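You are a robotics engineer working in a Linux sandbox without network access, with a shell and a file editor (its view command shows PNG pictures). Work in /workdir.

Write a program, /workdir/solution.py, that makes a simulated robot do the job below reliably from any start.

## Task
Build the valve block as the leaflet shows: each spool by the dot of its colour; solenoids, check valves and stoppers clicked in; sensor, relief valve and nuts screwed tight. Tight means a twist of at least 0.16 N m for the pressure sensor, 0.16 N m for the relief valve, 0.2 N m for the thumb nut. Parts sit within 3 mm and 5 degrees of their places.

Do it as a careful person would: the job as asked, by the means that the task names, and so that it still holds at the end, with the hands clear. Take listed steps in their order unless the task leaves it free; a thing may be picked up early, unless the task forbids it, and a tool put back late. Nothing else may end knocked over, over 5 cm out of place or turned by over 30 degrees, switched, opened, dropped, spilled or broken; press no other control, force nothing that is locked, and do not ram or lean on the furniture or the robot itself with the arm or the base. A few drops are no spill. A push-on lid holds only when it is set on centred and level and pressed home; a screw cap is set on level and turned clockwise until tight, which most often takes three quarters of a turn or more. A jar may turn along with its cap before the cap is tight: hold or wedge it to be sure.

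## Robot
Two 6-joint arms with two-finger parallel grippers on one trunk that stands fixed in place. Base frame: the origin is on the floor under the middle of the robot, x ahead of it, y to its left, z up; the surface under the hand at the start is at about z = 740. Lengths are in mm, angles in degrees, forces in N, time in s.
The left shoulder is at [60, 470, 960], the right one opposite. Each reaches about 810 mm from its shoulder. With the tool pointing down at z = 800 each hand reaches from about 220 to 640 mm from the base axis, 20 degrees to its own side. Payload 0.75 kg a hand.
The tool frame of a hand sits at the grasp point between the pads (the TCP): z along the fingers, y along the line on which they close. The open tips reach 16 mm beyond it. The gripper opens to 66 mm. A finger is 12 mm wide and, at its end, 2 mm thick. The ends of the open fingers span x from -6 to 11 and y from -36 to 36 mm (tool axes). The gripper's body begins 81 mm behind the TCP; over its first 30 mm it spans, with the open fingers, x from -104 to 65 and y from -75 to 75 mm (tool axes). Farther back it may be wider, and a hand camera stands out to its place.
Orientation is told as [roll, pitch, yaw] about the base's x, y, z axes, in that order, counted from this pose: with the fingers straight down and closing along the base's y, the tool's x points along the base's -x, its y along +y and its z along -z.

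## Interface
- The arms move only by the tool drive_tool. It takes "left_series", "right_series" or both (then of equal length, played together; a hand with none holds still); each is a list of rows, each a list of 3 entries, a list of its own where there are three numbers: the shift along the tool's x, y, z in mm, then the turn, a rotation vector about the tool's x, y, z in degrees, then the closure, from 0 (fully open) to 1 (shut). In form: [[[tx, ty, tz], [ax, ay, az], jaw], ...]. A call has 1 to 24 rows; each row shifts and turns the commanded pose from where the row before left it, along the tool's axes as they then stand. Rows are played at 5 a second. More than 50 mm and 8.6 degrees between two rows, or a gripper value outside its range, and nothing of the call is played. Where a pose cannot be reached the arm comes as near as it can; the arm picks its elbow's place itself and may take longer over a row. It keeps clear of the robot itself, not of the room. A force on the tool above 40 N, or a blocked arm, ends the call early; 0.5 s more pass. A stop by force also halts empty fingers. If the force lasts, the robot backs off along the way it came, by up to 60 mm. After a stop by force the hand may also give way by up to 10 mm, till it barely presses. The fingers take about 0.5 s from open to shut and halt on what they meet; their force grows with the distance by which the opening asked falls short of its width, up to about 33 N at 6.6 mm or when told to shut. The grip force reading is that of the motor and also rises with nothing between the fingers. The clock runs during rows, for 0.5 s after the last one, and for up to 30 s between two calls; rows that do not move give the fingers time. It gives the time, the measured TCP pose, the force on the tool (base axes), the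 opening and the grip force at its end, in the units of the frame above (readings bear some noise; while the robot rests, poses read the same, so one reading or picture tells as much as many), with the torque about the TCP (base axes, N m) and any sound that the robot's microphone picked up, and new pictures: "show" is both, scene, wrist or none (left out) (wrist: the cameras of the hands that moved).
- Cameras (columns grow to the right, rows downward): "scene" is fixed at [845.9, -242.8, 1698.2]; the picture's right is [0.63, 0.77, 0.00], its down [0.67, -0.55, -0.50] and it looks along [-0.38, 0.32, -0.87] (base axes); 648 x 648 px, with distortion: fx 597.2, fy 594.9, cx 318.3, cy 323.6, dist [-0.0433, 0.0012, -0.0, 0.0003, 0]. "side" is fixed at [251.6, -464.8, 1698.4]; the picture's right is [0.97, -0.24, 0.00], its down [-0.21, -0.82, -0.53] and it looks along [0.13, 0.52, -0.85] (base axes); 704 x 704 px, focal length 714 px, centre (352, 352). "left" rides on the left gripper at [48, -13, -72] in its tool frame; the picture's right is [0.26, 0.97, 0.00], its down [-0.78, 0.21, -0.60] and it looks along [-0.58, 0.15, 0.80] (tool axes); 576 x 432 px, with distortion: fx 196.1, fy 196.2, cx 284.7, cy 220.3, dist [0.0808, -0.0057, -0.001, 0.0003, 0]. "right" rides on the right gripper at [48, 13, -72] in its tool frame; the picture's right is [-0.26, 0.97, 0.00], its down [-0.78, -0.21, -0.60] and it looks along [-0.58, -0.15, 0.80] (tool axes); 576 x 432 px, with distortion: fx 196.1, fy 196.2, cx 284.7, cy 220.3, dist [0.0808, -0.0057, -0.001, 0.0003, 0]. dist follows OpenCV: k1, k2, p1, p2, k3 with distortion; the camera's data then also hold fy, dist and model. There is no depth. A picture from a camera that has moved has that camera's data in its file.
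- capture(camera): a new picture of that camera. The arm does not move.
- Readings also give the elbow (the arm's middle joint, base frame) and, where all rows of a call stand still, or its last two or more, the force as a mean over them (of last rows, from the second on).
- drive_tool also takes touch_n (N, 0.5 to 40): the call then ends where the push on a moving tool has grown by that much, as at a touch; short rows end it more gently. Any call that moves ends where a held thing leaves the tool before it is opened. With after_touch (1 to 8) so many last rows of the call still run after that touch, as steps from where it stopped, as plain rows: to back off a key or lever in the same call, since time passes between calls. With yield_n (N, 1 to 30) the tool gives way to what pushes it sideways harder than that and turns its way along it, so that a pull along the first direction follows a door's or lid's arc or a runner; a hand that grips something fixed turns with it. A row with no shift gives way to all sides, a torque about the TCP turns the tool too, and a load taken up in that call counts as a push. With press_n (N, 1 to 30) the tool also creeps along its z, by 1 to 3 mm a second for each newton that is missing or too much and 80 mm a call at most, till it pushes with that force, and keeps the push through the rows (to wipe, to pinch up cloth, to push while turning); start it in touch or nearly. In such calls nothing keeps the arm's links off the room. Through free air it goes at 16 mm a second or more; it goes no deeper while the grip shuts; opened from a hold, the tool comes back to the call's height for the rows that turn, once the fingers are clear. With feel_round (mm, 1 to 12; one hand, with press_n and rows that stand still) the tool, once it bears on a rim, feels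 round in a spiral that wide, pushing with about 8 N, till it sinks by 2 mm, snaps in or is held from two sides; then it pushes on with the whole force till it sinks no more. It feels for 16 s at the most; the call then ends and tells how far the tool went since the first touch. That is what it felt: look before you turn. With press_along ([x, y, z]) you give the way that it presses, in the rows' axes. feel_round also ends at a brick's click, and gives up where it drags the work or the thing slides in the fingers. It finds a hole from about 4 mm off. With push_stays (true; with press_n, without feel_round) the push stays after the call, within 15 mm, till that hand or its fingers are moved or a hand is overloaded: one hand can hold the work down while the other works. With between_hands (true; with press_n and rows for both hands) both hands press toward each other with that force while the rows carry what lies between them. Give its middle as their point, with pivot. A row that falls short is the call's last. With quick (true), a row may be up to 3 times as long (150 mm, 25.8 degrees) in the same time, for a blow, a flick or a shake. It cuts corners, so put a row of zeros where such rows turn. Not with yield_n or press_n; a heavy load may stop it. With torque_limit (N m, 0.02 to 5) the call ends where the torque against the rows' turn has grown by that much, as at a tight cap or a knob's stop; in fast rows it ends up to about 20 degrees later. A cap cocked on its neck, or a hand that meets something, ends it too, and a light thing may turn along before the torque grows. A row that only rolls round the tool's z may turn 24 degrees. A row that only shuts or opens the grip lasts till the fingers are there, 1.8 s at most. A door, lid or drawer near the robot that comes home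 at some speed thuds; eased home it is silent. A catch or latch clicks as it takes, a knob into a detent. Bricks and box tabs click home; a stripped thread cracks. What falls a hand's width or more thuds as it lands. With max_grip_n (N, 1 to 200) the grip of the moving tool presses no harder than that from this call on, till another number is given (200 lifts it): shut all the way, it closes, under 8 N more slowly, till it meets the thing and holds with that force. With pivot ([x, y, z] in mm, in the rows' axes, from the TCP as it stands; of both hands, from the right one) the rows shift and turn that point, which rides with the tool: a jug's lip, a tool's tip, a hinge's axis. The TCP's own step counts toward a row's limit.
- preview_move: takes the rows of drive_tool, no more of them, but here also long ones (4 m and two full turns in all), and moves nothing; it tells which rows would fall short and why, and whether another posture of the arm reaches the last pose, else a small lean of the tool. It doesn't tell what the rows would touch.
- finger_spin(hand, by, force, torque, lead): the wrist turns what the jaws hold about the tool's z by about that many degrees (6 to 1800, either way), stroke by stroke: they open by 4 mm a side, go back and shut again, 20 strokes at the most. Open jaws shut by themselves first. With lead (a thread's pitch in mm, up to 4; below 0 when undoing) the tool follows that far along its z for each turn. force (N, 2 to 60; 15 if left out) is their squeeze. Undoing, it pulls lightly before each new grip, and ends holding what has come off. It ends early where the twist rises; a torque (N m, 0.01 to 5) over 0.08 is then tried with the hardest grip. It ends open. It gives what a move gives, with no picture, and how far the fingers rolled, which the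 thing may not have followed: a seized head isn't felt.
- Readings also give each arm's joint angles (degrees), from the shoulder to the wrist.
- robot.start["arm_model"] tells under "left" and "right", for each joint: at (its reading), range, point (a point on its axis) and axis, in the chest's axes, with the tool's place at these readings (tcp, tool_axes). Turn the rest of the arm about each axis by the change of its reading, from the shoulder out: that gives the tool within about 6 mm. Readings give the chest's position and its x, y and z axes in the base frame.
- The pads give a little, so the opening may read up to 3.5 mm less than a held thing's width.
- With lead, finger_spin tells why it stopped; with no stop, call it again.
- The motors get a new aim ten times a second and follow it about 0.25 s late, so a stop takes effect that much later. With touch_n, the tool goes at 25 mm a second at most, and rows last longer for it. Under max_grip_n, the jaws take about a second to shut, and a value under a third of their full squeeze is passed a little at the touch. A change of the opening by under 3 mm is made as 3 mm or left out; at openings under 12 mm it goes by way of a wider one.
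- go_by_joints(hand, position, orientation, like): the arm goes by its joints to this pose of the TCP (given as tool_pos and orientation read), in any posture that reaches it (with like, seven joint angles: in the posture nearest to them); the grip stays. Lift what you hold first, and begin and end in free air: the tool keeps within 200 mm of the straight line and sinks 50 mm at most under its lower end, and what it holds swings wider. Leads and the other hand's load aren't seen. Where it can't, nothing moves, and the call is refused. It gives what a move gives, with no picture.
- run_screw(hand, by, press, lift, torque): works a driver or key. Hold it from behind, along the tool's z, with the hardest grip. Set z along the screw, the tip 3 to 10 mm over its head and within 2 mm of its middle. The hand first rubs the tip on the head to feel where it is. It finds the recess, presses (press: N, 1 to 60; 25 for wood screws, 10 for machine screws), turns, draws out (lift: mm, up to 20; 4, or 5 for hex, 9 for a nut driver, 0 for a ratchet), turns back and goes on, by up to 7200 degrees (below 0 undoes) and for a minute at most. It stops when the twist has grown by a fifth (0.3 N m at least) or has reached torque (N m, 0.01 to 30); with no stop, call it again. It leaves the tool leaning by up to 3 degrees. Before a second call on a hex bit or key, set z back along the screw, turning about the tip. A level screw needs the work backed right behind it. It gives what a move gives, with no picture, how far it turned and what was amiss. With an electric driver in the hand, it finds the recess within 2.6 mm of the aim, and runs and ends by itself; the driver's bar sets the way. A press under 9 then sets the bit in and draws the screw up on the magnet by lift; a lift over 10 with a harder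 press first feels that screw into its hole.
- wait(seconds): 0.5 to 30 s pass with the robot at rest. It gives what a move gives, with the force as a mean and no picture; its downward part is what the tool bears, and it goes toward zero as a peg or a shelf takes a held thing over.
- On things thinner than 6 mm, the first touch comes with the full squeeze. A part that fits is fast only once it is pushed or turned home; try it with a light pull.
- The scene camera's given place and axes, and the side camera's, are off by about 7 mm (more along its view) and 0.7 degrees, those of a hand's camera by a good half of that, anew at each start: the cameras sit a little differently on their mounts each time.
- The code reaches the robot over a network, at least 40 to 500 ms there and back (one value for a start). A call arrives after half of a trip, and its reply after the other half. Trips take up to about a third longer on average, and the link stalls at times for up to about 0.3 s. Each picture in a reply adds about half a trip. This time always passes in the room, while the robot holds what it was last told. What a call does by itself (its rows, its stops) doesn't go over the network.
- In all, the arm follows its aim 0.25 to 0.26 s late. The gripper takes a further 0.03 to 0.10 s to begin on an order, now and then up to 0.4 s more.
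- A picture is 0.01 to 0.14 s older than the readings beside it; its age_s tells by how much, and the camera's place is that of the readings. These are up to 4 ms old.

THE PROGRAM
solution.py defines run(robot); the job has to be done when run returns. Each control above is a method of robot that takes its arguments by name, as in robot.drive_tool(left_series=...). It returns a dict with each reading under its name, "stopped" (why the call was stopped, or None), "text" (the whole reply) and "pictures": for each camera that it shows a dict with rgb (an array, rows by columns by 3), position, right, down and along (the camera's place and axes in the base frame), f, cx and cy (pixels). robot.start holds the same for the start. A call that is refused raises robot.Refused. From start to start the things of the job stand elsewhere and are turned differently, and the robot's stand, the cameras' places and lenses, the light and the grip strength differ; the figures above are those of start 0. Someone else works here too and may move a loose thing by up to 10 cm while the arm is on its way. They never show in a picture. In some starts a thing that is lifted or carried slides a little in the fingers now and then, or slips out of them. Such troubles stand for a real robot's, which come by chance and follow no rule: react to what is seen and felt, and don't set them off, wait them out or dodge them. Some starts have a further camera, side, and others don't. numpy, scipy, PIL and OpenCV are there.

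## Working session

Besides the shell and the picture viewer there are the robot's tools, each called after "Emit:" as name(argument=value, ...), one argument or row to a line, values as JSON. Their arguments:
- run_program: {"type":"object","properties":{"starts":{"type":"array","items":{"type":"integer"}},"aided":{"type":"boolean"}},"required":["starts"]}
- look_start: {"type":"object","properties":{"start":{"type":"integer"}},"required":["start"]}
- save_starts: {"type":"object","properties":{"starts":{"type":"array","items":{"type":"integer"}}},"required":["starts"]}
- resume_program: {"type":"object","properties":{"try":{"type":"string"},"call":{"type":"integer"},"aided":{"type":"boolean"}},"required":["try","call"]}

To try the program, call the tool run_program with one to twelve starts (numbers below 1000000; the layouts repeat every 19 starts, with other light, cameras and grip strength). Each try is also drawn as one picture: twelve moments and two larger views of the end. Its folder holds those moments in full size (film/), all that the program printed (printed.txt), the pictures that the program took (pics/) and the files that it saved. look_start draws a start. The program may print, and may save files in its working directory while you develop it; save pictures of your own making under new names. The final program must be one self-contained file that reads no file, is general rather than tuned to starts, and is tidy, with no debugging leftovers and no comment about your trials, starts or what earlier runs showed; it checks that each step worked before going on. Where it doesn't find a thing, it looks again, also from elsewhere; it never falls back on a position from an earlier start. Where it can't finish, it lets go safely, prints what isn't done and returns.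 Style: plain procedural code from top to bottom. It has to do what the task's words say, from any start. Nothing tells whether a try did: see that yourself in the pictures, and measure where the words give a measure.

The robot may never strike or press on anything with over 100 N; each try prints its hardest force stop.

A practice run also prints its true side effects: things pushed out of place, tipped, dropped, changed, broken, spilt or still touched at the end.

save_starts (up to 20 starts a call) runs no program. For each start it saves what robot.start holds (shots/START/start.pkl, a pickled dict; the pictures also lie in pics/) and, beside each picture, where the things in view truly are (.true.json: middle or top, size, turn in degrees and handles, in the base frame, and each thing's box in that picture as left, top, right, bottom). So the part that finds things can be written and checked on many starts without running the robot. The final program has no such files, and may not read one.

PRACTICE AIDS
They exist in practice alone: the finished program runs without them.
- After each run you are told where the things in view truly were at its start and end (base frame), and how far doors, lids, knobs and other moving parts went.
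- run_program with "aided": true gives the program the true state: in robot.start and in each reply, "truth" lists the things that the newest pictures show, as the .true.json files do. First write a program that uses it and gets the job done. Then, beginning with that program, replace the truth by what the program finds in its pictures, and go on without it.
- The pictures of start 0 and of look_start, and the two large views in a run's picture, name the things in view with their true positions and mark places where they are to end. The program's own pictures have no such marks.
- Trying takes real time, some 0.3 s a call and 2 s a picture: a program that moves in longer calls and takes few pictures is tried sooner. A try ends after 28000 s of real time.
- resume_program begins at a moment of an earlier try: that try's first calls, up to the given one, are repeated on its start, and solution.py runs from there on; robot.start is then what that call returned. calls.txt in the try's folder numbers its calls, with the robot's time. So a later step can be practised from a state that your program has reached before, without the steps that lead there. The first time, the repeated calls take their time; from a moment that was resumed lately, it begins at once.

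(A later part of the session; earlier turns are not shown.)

```bash
cd /workdir; ls; wc -l src/*.py dev/*.py; cat src/00_head.py src/10_geometry.py src/15_world.py
```

```text
V.pkl
V2.pkl
V3.pkl
build.py
ck
colours.pkl
dev
ed.py
lagrows.pkl
log.txt
ls_truth.py
mk.py
mont.py
o1.txt
o2.txt
parts0.pkl
pics
runs
shots
solution.py
src
start0
t1.py
t10.py
t11.py
t12.py
t13.py
t14.py
t15.py
t16.py
t17.py
t18.py
t19.py
t2.py
t20.py
t21.py
t22.py
t23.py
t24.py
t25.py
t26.py
t27.py
t28.py
t3.py
t30.py
t31.py
t32.py
t33.py
t34.py
t4.py
t5.py
t6.py
t7.py
t8.py
t9.py
v
   106 src/00_head.py
   151 src/10_geometry.py
   136 src/15_world.py
   190 src/20_motion.py
   250 src/30_fixtures.py
   117 src/35_bench.py
   400 src/40_parts.py
   217 src/50_plan.py
    53 src/55_looking.py
   191 src/60_handling.py
   105 dev/_tmp.py
    22 dev/cam.py
    25 dev/devbase.py
   105 dev/e2.py
   104 dev/e3.py
    16 dev/e4.py
    22 dev/e5.py
     6 dev/e6.py
    19 dev/e7.py
    22 dev/e8.py
     7 dev/e9.py
    42 dev/kin.py
    50 dev/off.py
    27 dev/rec.py
  1811 dev/sol.py
    70 dev/trace.py
   118 dev/x.py
  4382 total
"""Builds the valve block."""
import cv2
import numpy as np
from scipy import ndimage
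from scipy.spatial.transform import Rotation

cv2.setNumThreads(1)

# ---------------------------------------------------------------- the robot

UP = np.array([0.0, 0.0, 1.0])
SIDE = {"left": 1, "right": -1}
UPPER_ARM = np.array([59.55, 0.0, 300.0])
FOREARM = 300.0
HAND_LENGTH = 200.0
FLANGE = np.array([[0.0, 0, 1], [0, 1, 0], [-1, 0, 0]])
TOOL_DOWN = np.diag([-1.0, 1, -1])
JOINT_LOW = np.array([-100.0, -70, 16, -125, 8, -168])
JOINT_HIGH = np.array([100.0, 69.3, 165, 125, 122, 168])
# Degrees by which each joint sags for each metre of lever of the elbow, the wrist and the hand, and by which friction holds it back.
SAG = np.array([[0, 0, 0], [0.97, 2.01, 1.0], [0, 2.09, 0.15], [0, 0, 2.5], [0, 0, 1.75], [0, 0, 0]])
FRICTION = np.array([0.32, 0.15, 0.41, 0.18, 0.15, 0.29])
SAG_FRICTION = np.array([0, 0.48, 0, 0, 0, 0])
COMPLIANCE = np.array([0.29, 0.27, 0.29, 0.57, 0.57, 2.5])  # degrees per N m
STAND_FRONT, STAND_TOP, SHOULDER_RADIUS = 180.0, 850.0, 122.0
GRIP_POINT = np.array([3.0, 0.0, 9.0])
FULL_OPENING = 66.0
MOUNT_PLACE = {"left": np.array([48.4, -12.9, -71.8]), "right": np.array([48.4, 12.9, -72.2])}
MOUNT_AXES = {hand: np.array([[0.2562 * s, -0.7759, -0.5766], [0.9666, 0.2053 * s, 0.1532 * s], [0.0, -0.5965, 0.8026]])
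              for hand, s in SIDE.items()}
# A finger's cross sections along the tool's z: z, least x, greatest x, thickness.
FINGER = np.array([[-75, -30, 28, 28], [-50, -28, 28, 26], [-25, -17.5, 20.5, 20], [0, -7, 13, 9], [16, -1, 8.5, 2]], float)
# Boxes of the gripper's body in the tool frame; the second is the camera of the right hand.
BODY = (((-24, -75, -111), (24, 75, -81)), ((36, -4, -111), (65, 30, -81)), ((-104, -20, -142), (-30, 20, -95)),
        ((-36, -36, -235), (36, 36, -111)))

# ---------------------------------------------------------------- the fixtures

TABLE_Z = 740.0
BORE_X, DOT_X, PORT_X = 22.0, 2.0, -28.0
BORE_Y = (66.0, 22.0, -22.0, -66.0)
STUD_Y = (96.0, -96.0)
# Round marks on the top face of each fixture: x, y and radius, from the middle of that face.
FIXTURES = {
    "block": {"top": 57.0, "half": (48.0, 110.0), "marks": np.array(
        [(DOT_X, y, 4.9) for y in BORE_Y] + [(BORE_X, y, 11.95) for y in BORE_Y]
        + [(PORT_X, y, r) for y, r in ((90, 9.6), (54, 6.1), (18, 8.75), (-18, 8.75), (-54, 6.1), (-90, 7.45))])},
    "long tray": {"top": 17.0, "half": (58.0, 120.0), "marks": np.array(
        [(-32, y, r) for y, r in ((100, 9.5), (50, 6.1), (0, 6.4), (-50, 8.4), (-100, 8.3))] + [(30, 90, 9.4)], float)},
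    "short tray": {"top": 17.0, "half": (58.0, 110.0), "marks": np.array(
        [(-30, y, 8.35) for y in (87, 29, -29, -87)] + [(30, y, 11.6) for y in (87, 29, -29, -87)], float)},
}
PLATE_HALF, PLATE_TOP = (65.0, 150.0), 12.0
STUD_SHOULDER, STUD_HEIGHT = 39.5, 62.0
LEAFLET_HALF, LEAFLET_LEAN, LEAFLET_HEIGHT, LEAFLET_DEPTH = 211.0, 152.0, 264.0, 190.0

# ---------------------------------------------------------------- the parts

# Colours after white balance: middle and spread of log(R/G) and of log(B/G), range of the log brightness.
MAT_RGB = np.array([88.0, 112.0, 104.0])
COLOURS = {
    "mat": (-0.22, 0.045, -0.07, 0.035, 3.9, 5.2), "tray": (0.02, 0.04, -0.07, 0.045, 3.9, 5.6),
    "steel": (-0.04, 0.07, -0.01, 0.04, 4.1, 5.7), "black": (-0.01, 0.06, 0.0, 0.045, 2.5, 4.4),
    "blue": (-0.42, 0.14, 0.6, 0.16, 4.2, 5.6), "red": (0.9, 0.25, 0.04, 0.08, 4.6, 5.5),
    "plum": (0.8, 0.25, 0.04, 0.08, 4.25, 5.2), "orange": (0.55, 0.09, -0.6, 0.17, 4.7, 5.6),
    "brass": (0.11, 0.11, -0.6, 0.25, 4.25, 5.6), "yellow": (0.14, 0.07, -1.0, 0.3, 4.5, 5.6),
    "hole": (0.6, 0.5, -0.3, 0.35, 2.5, 4.1),
}
CLASSES = tuple(COLOURS)
# Each part is a stack of cylinders from its lower end up: (height of the cylinder's top, radius, colour).
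# The holes are the radii of the openings in its lower and upper end.
SPOOL = ((9, 8, "steel"), (16, 4.5, "steel"), (26, 8, "steel"), (34, 4.5, "steel"))
SHAPES = {
    "red spool": {"stack": SPOOL + ((48, 6.5, "red"),), "holes": (0, 0)},
    "blue spool": {"stack": SPOOL + ((48, 6.5, "blue"),), "holes": (0, 0)},
    "solenoid": {"stack": ((7, 11.5, "brass"), (12, 14, "brass"), (49, 14, "black"), (64, 8, "orange")), "holes": (7, 0)},
    "strap": {"stack": ((216, 15, "blue"),), "holes": (0, 0)},
    "nut": {"stack": ((9, 8.5, "brass"), (12, 11, "brass"), (26, 13, "brass")), "holes": (4.5, 4.5)},
    "strainer": {"stack": ((2.5, 8, "brass"), (21, 7.5, "steel"), (25, 9, "yellow"), (47, 4.5, "yellow")), "holes": (0, 0)},
    "sensor": {"stack": ((8, 8, "steel"), (17, 12.5, "steel"), (26, 11.5, "steel"), (47, 12, "black"), (54, 6.5, "black")),
               "holes": (5, 0)},
    "relief valve": {"stack": ((20, 6, "steel"), (29, 10, "brass"), (41, 7, "brass"), (58, 13.5, "blue")), "holes": (0, 0)},
    "check valve": {"stack": ((18, 5.7, "steel"), (30, 8.5, "brass")), "holes": (0, 0)},
    "stopper": {"stack": ((8, 8.3, "plum"), (10, 10.5, "plum"), (21.5, 7.2, "plum")), "holes": (0, 5.3)},
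}
STRAP_THICKNESS = 8.0
STRAP_HOLES = [(y, 8.8) for y in BORE_Y] + [(y, 4.7) for y in STUD_Y]
COUNTS = {"red spool": 2, "blue spool": 2, "solenoid": 4, "strap": 1, "nut": 2, "strainer": 1, "sensor": 1,
          "relief valve": 1, "check valve": 2, "stopper": 2}
# Where a part is gripped: its depth along the tool's z, then the heights over its lower end, the usual one first.
GRIPS = {"red spool": (9.5, 41.5, 21, 6), "blue spool": (9.5, 41.5, 21, 6), "solenoid": (5, 38, 20, 58), "strap": (9, 108, 84, 132, 46, 170),
         "nut": (7, 20, 15), "strainer": (9, 40, 14), "sensor": (6, 39, 18), "relief valve": (6, 50, 25, 10),
         "check valve": (9.5, 26, 20, 8), "stopper": (9.5, 18, 10, 5)}
# How a part goes in, by the height of its lower end over the block's top:
# where it meets its hole, where it is let go, and where it ends.
FITS = {"red spool": (0, -28, -37), "blue spool": (0, -28, -37), "solenoid": (11, -9, -9), "strap": (62, 41, 40),
        "nut": (62, 58, 48), "strainer": (0, -24, -36.5), "sensor": (10, -3, -8), "relief valve": (0, -15.5, -20),
        "check valve": (0, -18, -18), "stopper": (0, -10, -10)}
CLICKING = ("solenoid", "check valve", "stopper")
SCREWING = ("nut", "sensor", "relief valve")
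TIGHTENING_TORQUE = 0.27

ARM = {}
STATE = {}


# ---------------------------------------------------------------- geometry

def unit(v):
    v = np.asarray(v, float)
    return v / np.maximum(np.linalg.norm(v, axis=-1, keepdims=True), 1e-12)


def about(axis, degrees):
    """Rotation matrices about the coordinate axis 0, 1 or 2."""
    a = np.radians(np.asarray(degrees, float))
    i, j = (axis + 1) % 3, (axis + 2) % 3
    m = np.zeros(a.shape + (3, 3))
    m[..., axis, axis] = 1
    m[..., i, i] = m[..., j, j] = np.cos(a)
    m[..., j, i] = np.sin(a)
    m[..., i, j] = -np.sin(a)
    return m


def turn(vector):
    """Rotation matrices of rotation vectors in degrees."""
    return Rotation.from_rotvec(np.array(vector, float), degrees=True).as_matrix()


def turn_vector(matrix):
    return Rotation.from_matrix(matrix).as_rotvec(degrees=True)


def back(matrix):
    return np.swapaxes(matrix, -1, -2)


def apply(matrix, vector):
    return (matrix @ np.asarray(vector, float)[..., None])[..., 0]


def cross(a, b):
    return a[..., [1, 2, 0]] * b[..., [2, 0, 1]] - a[..., [2, 0, 1]] * b[..., [1, 2, 0]]


def square_to(axis):
    """Two unit vectors square to an axis and to each other."""
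    u = unit(cross(axis, UP if abs(axis[2]) < 0.9 else np.array([1.0, 0, 0])))
    return u, cross(axis, u)


def angle_between(a, b):
    return np.degrees(np.arccos(np.clip(np.sum(unit(a) * unit(b), -1), -1, 1)))


def tool_axes(yaw, pitch=0.0):
    return about(2, yaw) @ about(1, pitch) @ TOOL_DOWN


# ---------------------------------------------------------------- arm kinematics

def arm_points(hand, q):
    """Elbow, wrist, TCP and tool axes at the joint angles q (any number of postures)."""
    q = np.asarray(q, float)
    s = -SIDE[hand]
    m = about(2, s * q[..., 0]) @ about(1, q[..., 1])
    elbow = STATE["shoulder"][hand] + m @ UPPER_ARM
    m = m @ about(1, q[..., 2] - 90)
    wrist = elbow + m[..., 0] * FOREARM
    m = m @ about(0, s * q[..., 3]) @ about(1, q[..., 4]) @ about(0, s * q[..., 5])
    return elbow, wrist, wrist + m[..., 0] * HAND_LENGTH, m @ FLANGE


def tool_pose(hand, q):
    return arm_points(hand, q)[2:]


def posture(hand, p, axes):
    """Joint angles that give a tool pose, NaN where it lies out of reach."""
    s = -SIDE[hand]
    w = p - HAND_LENGTH * axes[..., 2] - STATE["shoulder"][hand]
    swing = np.degrees(np.arctan2(w[..., 1], w[..., 0]))
    out, up = np.hypot(w[..., 0], w[..., 1]), w[..., 2]
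    far, upper = np.hypot(out, up), np.linalg.norm(UPPER_ARM)
    cosine = (upper ** 2 + far ** 2 - FOREARM ** 2) / (2 * upper * far)
    lean = np.arctan2(out, up) - np.arccos(np.where(np.abs(cosine) <= 1, cosine, np.nan))
    droop = np.degrees(np.arctan2(upper * np.cos(lean) - up, out - upper * np.sin(lean)))
    shoulder = np.degrees(lean - np.arctan2(UPPER_ARM[0], UPPER_ARM[2]))
    m = back(about(2, swing) @ about(1, droop)) @ axes @ FLANGE.T
    return np.stack([s * swing, shoulder, droop - shoulder + 90,
                     s * np.degrees(np.arctan2(m[..., 1, 0], -m[..., 2, 0])),
                     np.degrees(np.arccos(np.clip(m[..., 0, 0], -1, 1))),
                     s * np.degrees(np.arctan2(m[..., 0, 1], m[..., 0, 2]))], -1)


def slack(hand, q):
    """Degrees left to the nearest limit of the usable joint range; negative outside of it."""
    read = q - ARM[hand]["error"][:6]
    room = np.minimum(np.minimum(read, q) - JOINT_LOW, JOINT_HIGH - read).min(-1)
    return np.where(np.isnan(room), -999.0, room)


def camera_pose(hand, read, error):
    """Where a hand's camera truly is, given joint readings and the arm's error terms."""
    p, axes = tool_pose(hand, read + error[..., :6])
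    return (p + apply(axes, MOUNT_PLACE[hand] + error[..., 6:9]),
            axes @ turn(error[..., 9:12]) @ MOUNT_AXES[hand])


# ---------------------------------------------------------------- cameras

def pixels(view, c):
    """Pixel of points given in the camera's own axes."""
    depth = np.maximum(np.maximum(c[..., 2], 1e-3), 0.33 * (np.abs(c[..., 0]) + np.abs(c[..., 1])))
    x, y = c[..., 0] / depth, c[..., 1] / depth
    r = x * x + y * y
    k1, k2, p1, p2 = view["dist"][:4].tolist()
    gain = 1 + (k1 + k2 * r) * r + 2 * (p1 * y + p2 * x)
    return np.stack([x * gain + p2 * r, y * gain + p1 * r], -1) * view["f"] + view["centre"]


def project(view, points):
    return pixels(view, (points - view["p"]) @ view["axes"])


def rays(view, uv):
    """Unit directions in the base frame of the lines of sight through pixels."""
    wanted = (np.asarray(uv, float) - view["centre"]) / view["f"]
    c = np.concatenate([wanted, np.ones(wanted.shape[:-1] + (1,))], -1)
    for _ in range(7):
        miss = (pixels(view, c) - view["centre"]) / view["f"] - wanted
        c[..., :2] -= miss / (1 + 2 * view["dist"][0] * (c[..., :2] ** 2).sum(-1, keepdims=True))
    return unit(c) @ view["axes"].T


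def on_level(view, uv, z):
    """Where the lines of sight through pixels meet the height z."""
    d = rays(view, uv)
    return view["p"] + d * ((z - view["p"][2]) / np.minimum(d[..., 2], -1e-3))[..., None]


def sample(image, uv, border=0):
    """Interpolated values of an image at any array of pixels."""
    count = uv.size // 2
    grid = np.zeros((count // 1024 + 1, 1024, 2), np.float32)
    grid.reshape(-1, 2)[:count] = uv.reshape(-1, 2)
    values = cv2.remap(image, grid, None, cv2.INTER_LINEAR, borderValue=(border,) * 4)
    return values.reshape((-1,) + image.shape[2:])[:count].reshape(uv.shape[:-1] + image.shape[2:])


def in_picture(view, uv, margin=0):
    height, width = view["rgb"].shape[:2]
    return ((uv[..., 0] >= margin) & (uv[..., 0] <= width - 1 - margin)
            & (uv[..., 1] >= margin) & (uv[..., 1] <= height - 1 - margin))


# ---------------------------------------------------------------- what is in the way

CELL = 2.0
CORNER = np.array([60.0, -1000.0])
CELLS = (460, 1000)
MARGINS = (0.0, 1.5, 3.0, 5.0, 8.0, 12.0, 18.0)


def on_fixture(name, points):
    """Base-frame places of points given from the middle of a fixture's top face."""
    pose = STATE["fixture"][name]
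    return pose[:3] + np.asarray(points, float) @ about(2, pose[3]).T


def ring(count):
    a = np.arange(count) * 2 * np.pi / count
    return np.stack([np.cos(a), np.sin(a), 0 * a], 1)


def fixed_boxes():
    """The fixtures as boxes on the table: pose of the top face's middle, half sizes, colour."""
    block = STATE["fixture"]["block"]
    boxes = [(np.array([block[0], block[1], TABLE_Z + PLATE_TOP, block[3]]), PLATE_HALF, "black")]
    boxes += [(pose, FIXTURES[name]["half"], "steel" if name == "block" else "tray") for name, pose in STATE["fixture"].items()]
    for y in STUD_Y:
        for height, radius in ((STUD_SHOULDER, 6.5), (STUD_HEIGHT, 3.7)):
            boxes.append((np.append(on_fixture("block", [BORE_X, y, height]), block[3]), (radius, radius), "steel"))
    if "rest" in STATE:
        rest = STATE["rest"]
        boxes.append((rest + [0, 0, -9, 0], (21.0, 66.0), "tray"))
        for y in (43, -43):
            boxes.append((rest + np.append(about(2, rest[3]) @ [0, y, 0], 0), (21.0, 5.0), "tray"))
    return boxes


def patch(centre, reach):
    """The cells of the height map round a place, as slices, with their middles."""
    low = np.clip(((centre[:2] - reach - CORNER) / CELL).astype(int), 0, CELLS)
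    high = np.clip(((centre[:2] + reach - CORNER) / CELL).astype(int) + 2, 0, CELLS)
    cells = np.stack(np.meshgrid(np.arange(low[0], high[0]), np.arange(low[1], high[1]), indexing="ij"), -1)
    return (slice(low[0], high[0]), slice(low[1], high[1])), CORNER + cells * CELL


def height_map():
    heights = np.full(CELLS, TABLE_Z, np.float32)
    for pose, half, _ in fixed_boxes():
        cells, xy = patch(pose, np.hypot(*half))
        inside = (np.abs((xy - pose[:2]) @ about(2, pose[3])[:2, :2]) <= half).all(-1)
        heights[cells] = np.maximum(heights[cells], np.where(inside, pose[2], 0))
    heights[:int((STAND_FRONT - CORNER[0]) / CELL)] = STAND_TOP
    for shoulder in STATE["shoulder"].values():
        cells, xy = patch(shoulder, SHOULDER_RADIUS)
        heights[cells] = np.where(np.linalg.norm(xy - shoulder[:2], axis=-1) < SHOULDER_RADIUS, shoulder[2] + 40, heights[cells])
    leaflet = STATE.get("leaflet")
    if leaflet is None:
        behind = CORNER[0] + np.arange(CELLS[0]) * CELL - STATE["fixture"]["block"][0] - 140
        return np.maximum(heights, TABLE_Z + np.clip(behind * LEAFLET_HEIGHT / LEAFLET_LEAN, 0, LEAFLET_HEIGHT)[:, None])
    cells, xy = patch(leaflet, 320)
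    local = (xy - leaflet[:2]) @ about(2, leaflet[2])[:2, :2]
    inside = (np.abs(local[..., 1]) < LEAFLET_HALF + 6) & (local[..., 0] < LEAFLET_DEPTH + 6)
    slope = np.clip((local[..., 0] + 6) * LEAFLET_HEIGHT / LEAFLET_LEAN, 0, LEAFLET_HEIGHT)
    heights[cells] = np.maximum(heights[cells], TABLE_Z + slope * inside)
    return heights


def obstacles(without=None):
    """The grown height maps of the fixtures and of all parts but one."""
    heights = STATE["heights"].copy()
    for part in STATE["loose"] + STATE["fitted"]:
        if part is not without:
            cells, xy = patch(part["p"], half_length(part["kind"]) + 12)
            above = np.concatenate([xy, np.full(xy.shape[:2] + (1,), 1000.0)], -1)
            heights[cells] = np.maximum(heights[cells], 1000 - cast(part, above, -UP + 0 * above)[0])
    return grown(heights)


def height_at(heights, points):
    """The values of a map at the cells under some points."""
    row, column = (((points[..., k] - CORNER[k]) / CELL + 0.5).astype(np.int32) for k in (0, 1))
    return heights.reshape((-1,) + heights.shape[2:]).take(row * CELLS[1] + column, 0, mode="clip")


def in_sight(heights, points, eye):
    """Tells for each point whether the line to an eye passes over everything in a height map."""
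    way = unit(eye - points)
    line = points[..., None, :] + way[..., None, :] * np.geomspace(8, 400, 24)[:, None]
    return ((line[..., 2] > height_at(heights, line)) | (line[..., 2] > eye[..., 2:])).all(-1)


def grown(heights):
    """The height map grown by each of the margins."""
    maps = []
    for margin in MARGINS:
        cells = int(round(margin / CELL + 0.1))
        disc = cv2.getStructuringElement(cv2.MORPH_ELLIPSE, (2 * cells + 1,) * 2)
        maps.append(cv2.dilate(heights.astype(np.float32), disc) + np.float32(0.5 * margin))
    return np.stack(maps, -1)


def clearance(maps, points):
    """The margin that each set of points keeps from everything in the maps; negative in a collision."""
    clear = (points[..., 2, None] > height_at(maps, points)).all(-2).sum(-1)
    return np.array((-1.0,) + MARGINS)[clear]


def finger_points(opening):
    """Points on both fingers in the tool frame."""
    points = []
    for z in (16, 12, 8, 4, 0, -6, -12, -18, -25, -33, -42, -52, -63, -75):
        low, high, thick = (np.interp(z, FINGER[:, 0], FINGER[:, k]) for k in (1, 2, 3))
        middle = (low + high) / 2
        outer = [(middle + (x - middle) * 0.8, thick) for x in (low, middle, high)]
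        points += [(x, opening / 2 + y, z) for x, y in [(low, 0), (high, 0)] + outer]
    return np.array([np.array(points) * [1, side, 1] for side in (1, -1)])


def body_points(hand):
    if "body" not in ARM[hand]:
        points = []
        for low, high in BODY:
            axes = [np.linspace(a, b, int((b - a) / 19) + 2) for a, b in zip(low, high)]
            grid = np.stack(np.meshgrid(*axes), -1).reshape(-1, 3)
            points.append(grid[((grid == low) | (grid == high)).any(1)])
        ARM[hand]["body"] = np.concatenate(points) * [1, -SIDE[hand], 1]
    return ARM[hand]["body"]


def arm_clearance(hand, maps, q, extra):
    """Clearance of the gripper's body, the forearm and further points in the tool frame, at many postures."""
    elbow, wrist, p, axes = (a.astype(np.float32) for a in arm_points(hand, q))
    tool = np.concatenate([body_points(hand), extra.reshape(-1, 3)]).astype(np.float32)
    forearm = wrist[:, None] + (elbow - wrist)[:, None] * np.linspace(0, 1, 9, dtype=np.float32)[:, None]
    forearm = (forearm[:, :, None] + (ring(4) * 30 - UP * 35).astype(np.float32)).reshape(len(q), -1, 3)
    return clearance(maps, np.concatenate([p[:, None] + tool @ back(axes), forearm], 1))
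```

```bash
cd /workdir; cat src/20_motion.py src/30_fixtures.py
```

```text
# ---------------------------------------------------------------- moving

class Trouble(Exception):
    """A step did not go as planned."""


def take_readings(reply):
    for hand, arm in ARM.items():
        if hand + "_joint angles" not in reply:
            continue
        read = np.delete(np.array(reply[hand + "_joint angles"], float), 2)
        roll, pitch, yaw = reply[hand + "_orientation"]
        axes = about(2, yaw) @ about(1, pitch) @ about(0, roll) @ TOOL_DOWN
        solved = posture(hand, np.array(reply[hand + "_tool_pos"], float), axes)
        arm["read"] = (read + solved) / 2 if np.abs(solved - read).max() < 0.4 else read
        arm["width"] = float(reply[hand + "_width"])
        arm["force"] = np.array(reply[hand + "_wrist_force"], float)
        arm["torque"] = np.array(reply[hand + "_wrist_torque"], float)
    STATE["time"] = reply.get("time", STATE.get("time", 0.0))
    if any(word in str(reply.get("heard")) for word in ("snap", "click")):
        STATE["click"] = STATE["time"]
    return reply


def call(control, **arguments):
    return take_readings(getattr(STATE["robot"], control)(**arguments))


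def joints_now(hand):
    return ARM[hand]["read"] + ARM[hand]["error"][:6]


def pose_now(hand):
    return tool_pose(hand, joints_now(hand))


def closure(opening):
    return float(np.clip(1 - opening / FULL_OPENING, 0, 1))


def still_rows(hand, count):
    return [[[0.0, 0.0, 0.0], [0.0, 0.0, 0.0], ARM[hand]["jaw"]]] * count


def rows_through(hand, orders):
    """Rows that lead the commanded pose through joint orders. They are rounded as the robot rounds them."""
    rows, last = [], ARM[hand]["order"]
    p, axes = tool_pose(hand, last)
    for order in orders:
        share = np.linspace(0, 1, 25)
        places, frames_on_way = tool_pose(hand, last + share[:, None] * (order - last))
        steps = np.maximum(np.linalg.norm(np.diff(places, axis=0), axis=1) / 46,
                           np.linalg.norm(turn_vector(back(frames_on_way[:-1]) @ frames_on_way[1:]), axis=1) / 7.9)
        gone = np.append(0, np.cumsum(steps + 1e-9))
        share = np.interp(np.linspace(0, gone[-1], int(gone[-1]) + 2)[1:], gone, share)
        for place, frame in zip(*tool_pose(hand, last + share[:, None] * (order - last))):
            shift, twist = (axes.T @ (place - p)).round(1), turn_vector(axes.T @ frame).round(2)
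            rows.append([shift.tolist(), twist.tolist(), ARM[hand]["jaw"]])
            p, axes = p + axes @ shift, axes @ turn(twist)
        last = order
    exact = posture(hand, p, axes)
    ARM[hand]["order"] = exact if np.abs(exact - last).max() < 0.5 else last.copy()
    return rows


def play(hand, orders, rest=0, show="none", **options):
    """Drives through joint orders, then rests for some rows. Ends at the first stop."""
    rows = rows_through(hand, orders) + still_rows(hand, rest)
    for first in range(0, len(rows), 24):
        last = first + 24 >= len(rows)
        reply = call("drive_tool", **{hand + "_series": rows[first:first + 24]}, show=show if last else "none", **options)
        if reply["stopped"]:
            ARM[hand].update(order=ARM[hand]["read"].copy(), aim=joints_now(hand), way=np.zeros(6))
            break
        if "short by" in reply["text"]:
            set_order(hand)
            return {**reply, "stopped": "out of reach"}
    return reply


def set_order(hand):
    """Orders the arm outright to where it is, so that the commanded pose is known again."""
    before, order = ARM[hand]["order"], ARM[hand]["read"] - sag(hand, joints_now(hand))
    p, axes = tool_pose(hand, order)
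    p, angles = p.round(1), Rotation.from_matrix(axes @ TOOL_DOWN).as_euler("xyz", degrees=True).round(1)
    ARM[hand]["order"] = posture(hand, p, Rotation.from_euler("xyz", angles, degrees=True).as_matrix() @ TOOL_DOWN)
    try:
        call("go_by_joints", hand=hand, position=p.tolist(), orientation=angles.tolist(), like=np.insert(order, 2, 0).tolist())
    except STATE["robot"].Refused:
        ARM[hand]["order"] = before
    ARM[hand].update(aim=joints_now(hand), way=np.zeros(6))


def set_opening(hand, opening, rows=2, **options):
    ARM[hand]["jaw"] = closure(opening)
    return play(hand, [], rows, **options)


def levers(hand, q):
    """Metres by which the elbow, the wrist and the hand's end (over the wrist) sink for a turn of each joint by one radian."""
    elbow, wrist, p, _ = (a[..., 2] for a in arm_points(hand, q + np.vstack([np.zeros(6), np.eye(6) * 0.01])))
    heights = np.stack([elbow, wrist, p - wrist], 1)
    return (heights[0] - heights[1:]) / np.radians(0.01) / 1000


def sag(hand, q, push=0.0):
    """How far the joints stand from their orders under the arm's weight, while the fingertips push down with so many newtons."""
    lever = levers(hand, q)
    return (SAG * lever).sum(1) - COMPLIANCE * push * (lever @ [0, 1, 1.045])


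def steer(hand, path, rest=0, push=0.0, **options):
    """Follows postures. Each joint's order makes up for its sag and runs ahead by what friction holds it back."""
    arm, orders = ARM[hand], []
    arm["way"] = arm["way"] * (np.abs(np.array(path) - arm["aim"]).max(0) > 0.06)
    for q, force in zip(path, np.broadcast_to(push, len(path))):
        moves = ((q - arm["aim"]) * arm["way"] > 0) | (np.abs(q - arm["aim"]) > 0.06)
        arm["way"] = np.where(moves, np.sign(q - arm["aim"]), arm["way"])
        arm["aim"] = np.where(moves, q, arm["aim"])
        friction = arm["friction"] + SAG_FRICTION * np.abs(sag(hand, q))
        orders.append(arm["aim"] - arm["error"][:6] - sag(hand, q, force) + arm["way"] * friction - arm["trim"])
    return play(hand, orders, rest, **options)


def relax(hand, **options):
    """Takes the strain off the arm where it stands."""
    ARM[hand].update(aim=joints_now(hand), way=np.zeros(6), trim=np.zeros(6))
    return steer(hand, [joints_now(hand)], **options)


def postures(hand, p, axes):
    path = posture(hand, p, axes)
    if np.isnan(path).any():
        raise Trouble("the way leads out of reach")
    return path


def glide(hand, p, axes, step, **options):
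    """Goes straight to a tool pose, by so many mm or degrees a row."""
    start = tool_pose(hand, ARM[hand]["aim"])
    twist = turn_vector(axes @ start[1].T)
    count = int(max(np.linalg.norm(p - start[0]), np.linalg.norm(twist)) / step - 0.1) + 1
    share = np.arange(1, count + 1)[:, None] / count
    return steer(hand, postures(hand, start[0] + share * (p - start[0]), turn(share * twist) @ start[1]), **options)


def home_in(hand, p, axes, point, tolerance, **options):
    """Comes down to a tool pose with every joint under way, up to three times, till a point of the tool hits its place."""
    arm, heights = ARM[hand], np.array([16.0, 8.5, 3.5, 1.0, 0.0])
    path = postures(hand, p + UP * heights[:, None], axes)
    way = np.where(path[-1] - path[-3] < -1e-3, -1.0, 1.0)
    path -= way * np.maximum([0.7, 0.7, 0.7, 1.2, 1.2, 1.2] - (path[-1] - path[0]) * way, 0) * heights[:, None] / heights[0]
    for attempt, gain in enumerate((0.9, 0.6, 0.0)):
        reply = steer(hand, path[[2, 0, 0, 1, 2, 3, 4] if attempt else [0, 0, 1, 2, 3, 4]], **options)
        now, off = pose_now(hand), np.clip(joints_now(hand) - arm["aim"], -0.8, 0.8)
        if attempt == 0:
            arm["friction"] = np.clip(arm["friction"] - 0.1 * off * way, FRICTION - 0.15, FRICTION + 0.2)
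        if np.linalg.norm((now[0] + now[1] @ point - p - axes @ point) * [1, 1, 0.3]) < tolerance * (1 + 0.3 * attempt):
            break
        arm["trim"] = arm["trim"] + gain * off
    return reply


def held_points(hand):
    held = ARM[hand]["held"]
    return np.zeros((0, 3)) if held is None else hull_points(held)[::4]


def travel(hand, goal, maps, rest=0, show="none"):
    """Goes to a posture through free air, over everything in the maps."""
    start, ARM[hand]["trim"] = joints_now(hand), np.zeros(6)
    extra = np.vstack([finger_points(ARM[hand]["width"])[:, ::3].reshape(-1, 3), held_points(hand)])
    best = (-np.inf, None)
    for lift in (0, 5, 10, 16, 24, 34):
        raised = [np.maximum(q - [0, lift, 0, 0, 0, 0], np.minimum(q, JOINT_LOW + 3)) for q in (start, goal)]
        corners = [start] + raised * (lift > 0) + [goal]
        path = np.vstack([np.linspace(a, b, int(np.abs(b - a).max() / 2.5) + 3)[1:] for a, b in zip(corners, corners[1:])])
        places = tool_pose(hand, path)[0]
        from_ends = np.minimum(*(np.linalg.norm(places - tool_pose(hand, q)[0], axis=1) for q in (start, goal)))
        room = (arm_clearance(hand, maps, path, extra) - np.minimum(0.4 * from_ends, MARGINS[-1])).min()
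        if room > best[0]:
            best = (room, corners[1:])
        if room >= 0:
            break
    reply = steer(hand, best[1], rest, show=show)
    if reply["stopped"]:
        raise Trouble("the arm was stopped on its way: " + str(reply["stopped"]))
    return reply


# ---------------------------------------------------------------- pictures

def make_view(picture, camera):
    """A picture with its camera's data, placed by the present calibration."""
    u, _, v = np.linalg.svd(np.array([picture["right"], picture["down"], picture["along"]], float).T)
    view = {"camera": camera, "rgb": np.ascontiguousarray(picture["rgb"]), "time": STATE["time"],
            "f": np.array([picture["f"], picture.get("fy", picture["f"])], float),
            "centre": np.array([picture["cx"], picture["cy"]], float),
            "dist": np.array(picture.get("dist", np.zeros(5)), float),
            "told": (np.array(picture["position"], float), u @ v),
            "read": {hand: arm["read"].copy() for hand, arm in ARM.items()},
            "width": {hand: arm["width"] for hand, arm in ARM.items()}}
    place_view(view)
    return view


def place_view(view):
    camera = view["camera"]
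    if camera in SIDE:
        view["p"], view["axes"] = camera_pose(camera, view["read"][camera], ARM[camera]["error"])
    else:
        error = STATE["camera error"][camera]
        view["p"], view["axes"] = view["told"][0] + error[:3], turn(error[3:]) @ view["told"][1]
    view["hidden"] = hidden_pixels(view)
    view.pop("evidence", None)


def outline(view, points, widen=0):
    """A mask of the pixels that the convex body round some points covers."""
    mask = np.zeros(view["rgb"].shape[:2], np.uint8)
    c = (points - view["p"]) @ view["axes"]
    uv = pixels(view, c[c[:, 2] > 0.3 * np.linalg.norm(c, axis=1)])
    if len(uv) > 2:
        hull = cv2.convexHull(uv.round().astype(np.int32))
        cv2.fillConvexPoly(mask, hull, 1)
        if widen:
            cv2.polylines(mask, [hull], True, 1, 2 * widen)
    return mask


def hidden_pixels(view):
    """The pixels that show the robot itself."""
    hidden = 0
    for hand, arm in ARM.items():
        elbow, wrist, p, axes = arm_points(hand, view["read"][hand] + arm["error"][:6])
        for finger in finger_points(view["width"][hand]):
            hidden = hidden | outline(view, p + finger[finger[:, 2] > -65] @ axes.T, 3 if arm["calibrated"] else 14)
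        if hand != view["camera"]:
            hidden = hidden | outline(view, p + body_points(hand) @ axes.T, 3)
            ball = np.vstack([ring(8), UP, -UP]) * 50
            for ends in ((STATE["shoulder"][hand], elbow), (elbow, wrist)):
                hidden = hidden | outline(view, np.vstack([end + ball for end in ends]))
    return hidden


def unseen(view, uv):
    return sample(view["hidden"], uv, 1) > 0


# ---------------------------------------------------------------- fixtures and calibration

def mark_points(name, count, scale=1.0, extra=0.0):
    marks = FIXTURES[name]["marks"]
    return (marks * [1, 1, 0])[:, None] + ring(count)[None] * (marks[:, 2] * scale + extra)[:, None, None]


def log_green(view):
    if "log green" not in view:
        view["log green"] = np.log(cv2.GaussianBlur(view["rgb"][..., 1].astype(np.float32), (0, 0), 0.7) + 10)
    return view["log green"]


def find_fixture(view, name):
    """Looks over the whole bench for a fixture's pattern of marks. Gives the match and its pose."""
    step, z = 2.0, TABLE_Z + FIXTURES[name]["top"]
    xs, ys = np.arange(150, 900, step), np.arange(-800, 800, step)
    grid = np.stack(np.meshgrid(xs, ys, [z], indexing="ij"), -1)[:, :, 0]
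    uv = project(view, grid)
    flat = sample(log_green(view), uv)
    pale = sample(cv2.GaussianBlur(view["rgb"].min(2), (0, 0), 0.7), uv).astype(np.float32)
    pale = np.clip(pale / np.percentile(pale[pale > 0], 97), 0, 0.8)
    contrast = {}
    for radius in np.unique(FIXTURES[name]["marks"][:, 2].round()):
        around = np.zeros((21, 21), np.uint8)
        around[tuple((10 + ring(12)[:, :2].T * (radius + 4) / step).round().astype(int))] = 1
        inside = cv2.GaussianBlur(flat, (0, 0), radius / step / 3)
        level = np.clip(cv2.erode(flat, around) - inside, 0, 0.35) * cv2.erode(pale, around) ** 2
        contrast[radius] = cv2.dilate(level, np.ones((3, 3))) / (0.35 * 0.64)
    best = (0.0, None)
    corners = np.array([[1, 1], [1, -1], [-1, 1], [-1, -1]]) * (np.array(FIXTURES[name]["half"]) - 6)
    for yaw in np.arange(-30, 31, 2.0):
        total, face = 0, 0
        for mark in FIXTURES[name]["marks"]:
            shift = np.round(about(2, yaw)[:2, :2] @ mark[:2] / step).astype(int)
            total = total + np.roll(contrast[mark[2].round()], -shift, (0, 1))
        for corner in corners:
            face = face + np.roll(pale, -np.round(about(2, yaw)[:2, :2] @ corner / step).astype(int), (0, 1)) / 3.2
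        total = cv2.GaussianBlur(total * face ** 2, (0, 0), 0.8) / len(FIXTURES[name]["marks"])
        at = np.unravel_index(total.argmax(), total.shape)
        if total[at] > best[0]:
            best = (float(total[at]), np.append(grid[at], yaw))
    return best


def catch_fixture(view, name, degrees):
    """Turns and shifts a view's camera until the fixture's marks fall on dark spots of the picture."""
    image, marks = log_green(view), len(FIXTURES[name]["marks"])
    points = np.concatenate([mark_points(name, 4, 0.5), mark_points(name, 8, 1.0, 3.0)], 1)
    c = (on_fixture(name, points).reshape(-1, 3) - view["p"]) @ view["axes"]

    def score(x):
        uv = pixels(view, (c - x[:, None, 3:]) @ turn(x[:, :3])).reshape(len(x), marks, 12, 2)
        value, out = sample(image, uv), unseen(view, uv).any(2)
        step = np.sort(value[..., 4:], 2)[..., :4].mean(2) - value[..., :4].mean(2)
        return (np.clip(step, -0.1, 0.4) * ~out).sum(1)

    pans, rolls = np.arange(-degrees, degrees + 0.1, 1.0), np.arange(-2, 3) * degrees / 3.5
    x = np.stack(np.meshgrid(pans, pans, rolls, [0], [0], [0]), -1).reshape(-1, 6)
    x = x[np.argsort(-score(x))[:12]]
    random = np.random.default_rng(0)
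    distance = np.linalg.norm(c, axis=1).mean()
    for size in (1.0, 1.0, 0.7, 0.7, 0.5, 0.5, 0.3, 0.2):
        jump = random.normal(size=(len(x), 30, 6)) * [0.6, 0.6, 1.2, 5, 5, 5] * size
        jump[..., :2] += np.degrees(jump[..., [4, 3]] * [1, -1] / distance)
        jump[:, 0] = 0
        tried = x[:, None] + jump
        scores = score(tried.reshape(-1, 6)).reshape(len(x), -1)
        x = tried[np.arange(len(x)), scores.argmax(1)]
    x = x[scores.max(1).argmax()]
    return view["p"] + view["axes"] @ x[3:], view["axes"] @ turn(x[:3])


def mark_edges(view, name, reach):
    """Points on the rims of a fixture's marks, each with the edge found near it and the rim's normal there."""
    points = on_fixture(name, mark_points(name, 24))
    uv = project(view, points)
    along = np.roll(uv, -1, 1) - np.roll(uv, 1, 1)
    normal = unit(along[..., ::-1] * [1, -1])
    normal *= np.sign(((uv - uv.mean(1, keepdims=True)) * normal).sum(-1, keepdims=True))
    offsets = np.arange(-reach - 1, reach + 1.01, 0.25)
    line = uv[:, :, None] + normal[:, :, None] * offsets[:, None]
    green = sample(view["rgb"][..., 1].astype(np.float32), line)
    slope = ndimage.gaussian_filter1d(green, 2.5, axis=2, order=1)[..., 4:-4]
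    k = slope.argmax(2)
    inner = np.clip(k, 1, slope.shape[2] - 2)
    a, b, c = (np.take_along_axis(slope, (inner + d)[..., None], 2)[..., 0] for d in (-1, 0, 1))
    offset = offsets[inner + 4] + 0.125 * (a - c) / np.minimum(a - 2 * b + c, -1e-6)
    outer = green[..., -3:].mean(2)
    good = ((k == inner) & (b > 0.012 * outer) & ~unseen(view, line).any(2)
            & (np.linalg.norm(along, axis=2).min(1, keepdims=True) > 0.7))
    if good.any():
        good &= outer > 0.55 * np.percentile(outer[good], 75)
    return points[good], (uv + normal * offset[..., None])[good], normal[good], np.nonzero(good)[0]


def fit_fixture(view, name, start, spread, reaches):
    """The camera pose that puts a fixture's marks on their edges in the picture, with its certainty."""
    trial = dict(view)
    trial["p"], trial["axes"] = start
    prior, x = np.diag(1 / np.repeat(spread, 3) ** 2), np.zeros(6)
    for reach in reaches:
        points, found, normal, mark = mark_edges(trial, name, reach)
        if len(points) < 30:
            return None
        for _ in range(3):
            tried = x + np.vstack([np.zeros(6), np.eye(6) * 0.01])
            c = (points - start[0] - tried[:, None, :3]) @ (turn(tried[:, 3:]) @ start[1])
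            miss = ((pixels(view, c) - found) * normal).sum(2)
            slope = (miss[1:] - miss[0]).T / 0.01
            weight = 1 / (1 + (miss[0] / (0.25 * reach)) ** 2)
            information = slope.T @ (slope * weight[:, None])
            x = x - np.linalg.solve(information + prior, slope.T @ (weight * miss[0]) + prior @ x)
        trial["p"], trial["axes"] = start[0] + x[:3], turn(x[3:]) @ start[1]
    hits = np.bincount(mark[np.abs(miss[0]) < 0.6], minlength=len(FIXTURES[name]["marks"]))
    return {"p": trial["p"], "axes": trial["axes"], "information": information, "marks": int((hits >= 13).sum()),
            "points": int(hits.sum())}


def sight(view, name, degrees):
    """Measures a view against a fixture and keeps that for the calibration. Tells whether it worked."""
    if degrees > 2:
        fit = fit_fixture(view, name, catch_fixture(view, name, degrees), (30.0, 8.0), (4, 3, 2, 2))
    else:
        fit = fit_fixture(view, name, (view["p"], view["axes"]), (4.0, 1.5), (4, 3, 2, 2))
    if fit is None or fit["marks"] < (7 if name == "block" else 4):
        return False
    pose, frame = STATE["fixture"][name], about(2, STATE["fixture"][name][3])
    scatter = np.linalg.inv(fit["information"] + np.eye(6) * 1e-4) * 1.5 + np.diag(np.repeat([0.25, 0.06], 3) ** 2)
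    STATE["sightings"].append({"camera": view["camera"], "read": view["read"].get(view["camera"]), "told": view["told"], "fixture": name,
                               "p": frame.T @ (fit["p"] - pose[:3]), "axes": frame.T @ fit["axes"],
                               "weight": np.linalg.cholesky(np.linalg.inv(scatter)).T})
    return True


def calibrate():
    """Fits the arms' joint and camera errors and the fixtures' places to all sightings."""
    cameras, names = list(STATE["camera error"]), list(STATE["fixture"])
    x = np.concatenate([ARM[hand]["error"] for hand in SIDE] + [STATE["camera error"][c] for c in cameras]
                       + [STATE["fixture"][n] for n in names])
    first = 24 + 6 * len(cameras)
    spread = np.concatenate([[1.5, 1.0, 1.0, 4, 3, 4, 5, 5, 5, 0.4, 0.4, 0.4]] * 2
                            + [[8, 8, 10, 0.7, 0.7, 0.7]] * len(cameras) + [[200, 200, 1.0, 20]] * len(names))
    expected = np.append(np.zeros(first), x[first:])
    expected[first + 2::4] = [TABLE_Z + FIXTURES[n]["top"] for n in names]

    def misses(x):
        out = []
        for seen in STATE["sightings"]:
            if seen["camera"] in SIDE:
                at = 12 * list(SIDE).index(seen["camera"])
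                p, axes = camera_pose(seen["camera"], seen["read"], x[:, at:at + 12])
            else:
                at = 24 + 6 * cameras.index(seen["camera"])
                p, axes = seen["told"][0] + x[:, at:at + 3], turn(x[:, at + 3:at + 6]) @ seen["told"][1]
            pose = x[:, first + 4 * names.index(seen["fixture"]):][:, :4]
            frame = about(2, pose[:, 3])
            miss = np.hstack([p - pose[:, :3] - apply(frame, seen["p"]), turn_vector(axes @ back(frame @ seen["axes"]))])
            out.append(miss @ seen["weight"].T)
        return np.stack(out, 1)

    for scale in (1e3, 30, 10, 5, 4, 4):
        miss = misses(x + np.vstack([np.zeros(len(x)), np.eye(len(x)) * 0.01]))
        slope = (miss[1:] - miss[0]).reshape(len(x), -1).T / 0.01
        weight = np.repeat(1 / (1 + (miss[0] ** 2).sum(1) / scale ** 2), 6)
        information = slope.T @ (slope * weight[:, None]) + np.diag(spread ** -2.0)
        x = x - np.linalg.solve(information, slope.T @ (weight * miss[0].ravel()) + (x - expected) / spread ** 2)
    for k, hand in enumerate(SIDE):
        ARM[hand]["error"] = x[12 * k:12 * k + 12].copy()
    for k, camera in enumerate(cameras):
        STATE["camera error"][camera] = x[24 + 6 * k:30 + 6 * k].copy()
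    for k, name in enumerate(names):
        STATE["fixture"][name] = x[first + 4 * k:first + 4 * k + 4].copy()
    STATE["scatter"] = np.linalg.inv(information)
    return np.linalg.norm(miss[0], axis=1)


def begin(robot):
    start = robot.start
    STATE.clear()
    STATE.update({"robot": robot, "fixture": {}, "sightings": [], "gain": {}, "stirred": [], "loose": [], "fitted": [], "click": -1.0,
                  "camera error": {camera: np.zeros(6) for camera in start["pictures"] if camera not in SIDE},
                  "shoulder": {hand: np.array([0.0, 0.0, start["chest position"][2]]) + start["arm_model"][hand]["point"][1]
                               for hand in SIDE}})
    for hand in SIDE:
        ARM[hand] = {"error": np.zeros(12), "jaw": 0.0, "held": None, "calibrated": False, "friction": FRICTION.copy(), "trim": np.zeros(6)}
    take_readings(start)
    for arm in ARM.values():
        arm.update(order=arm["read"].copy(), aim=arm["read"].copy(), way=np.zeros(6))
```

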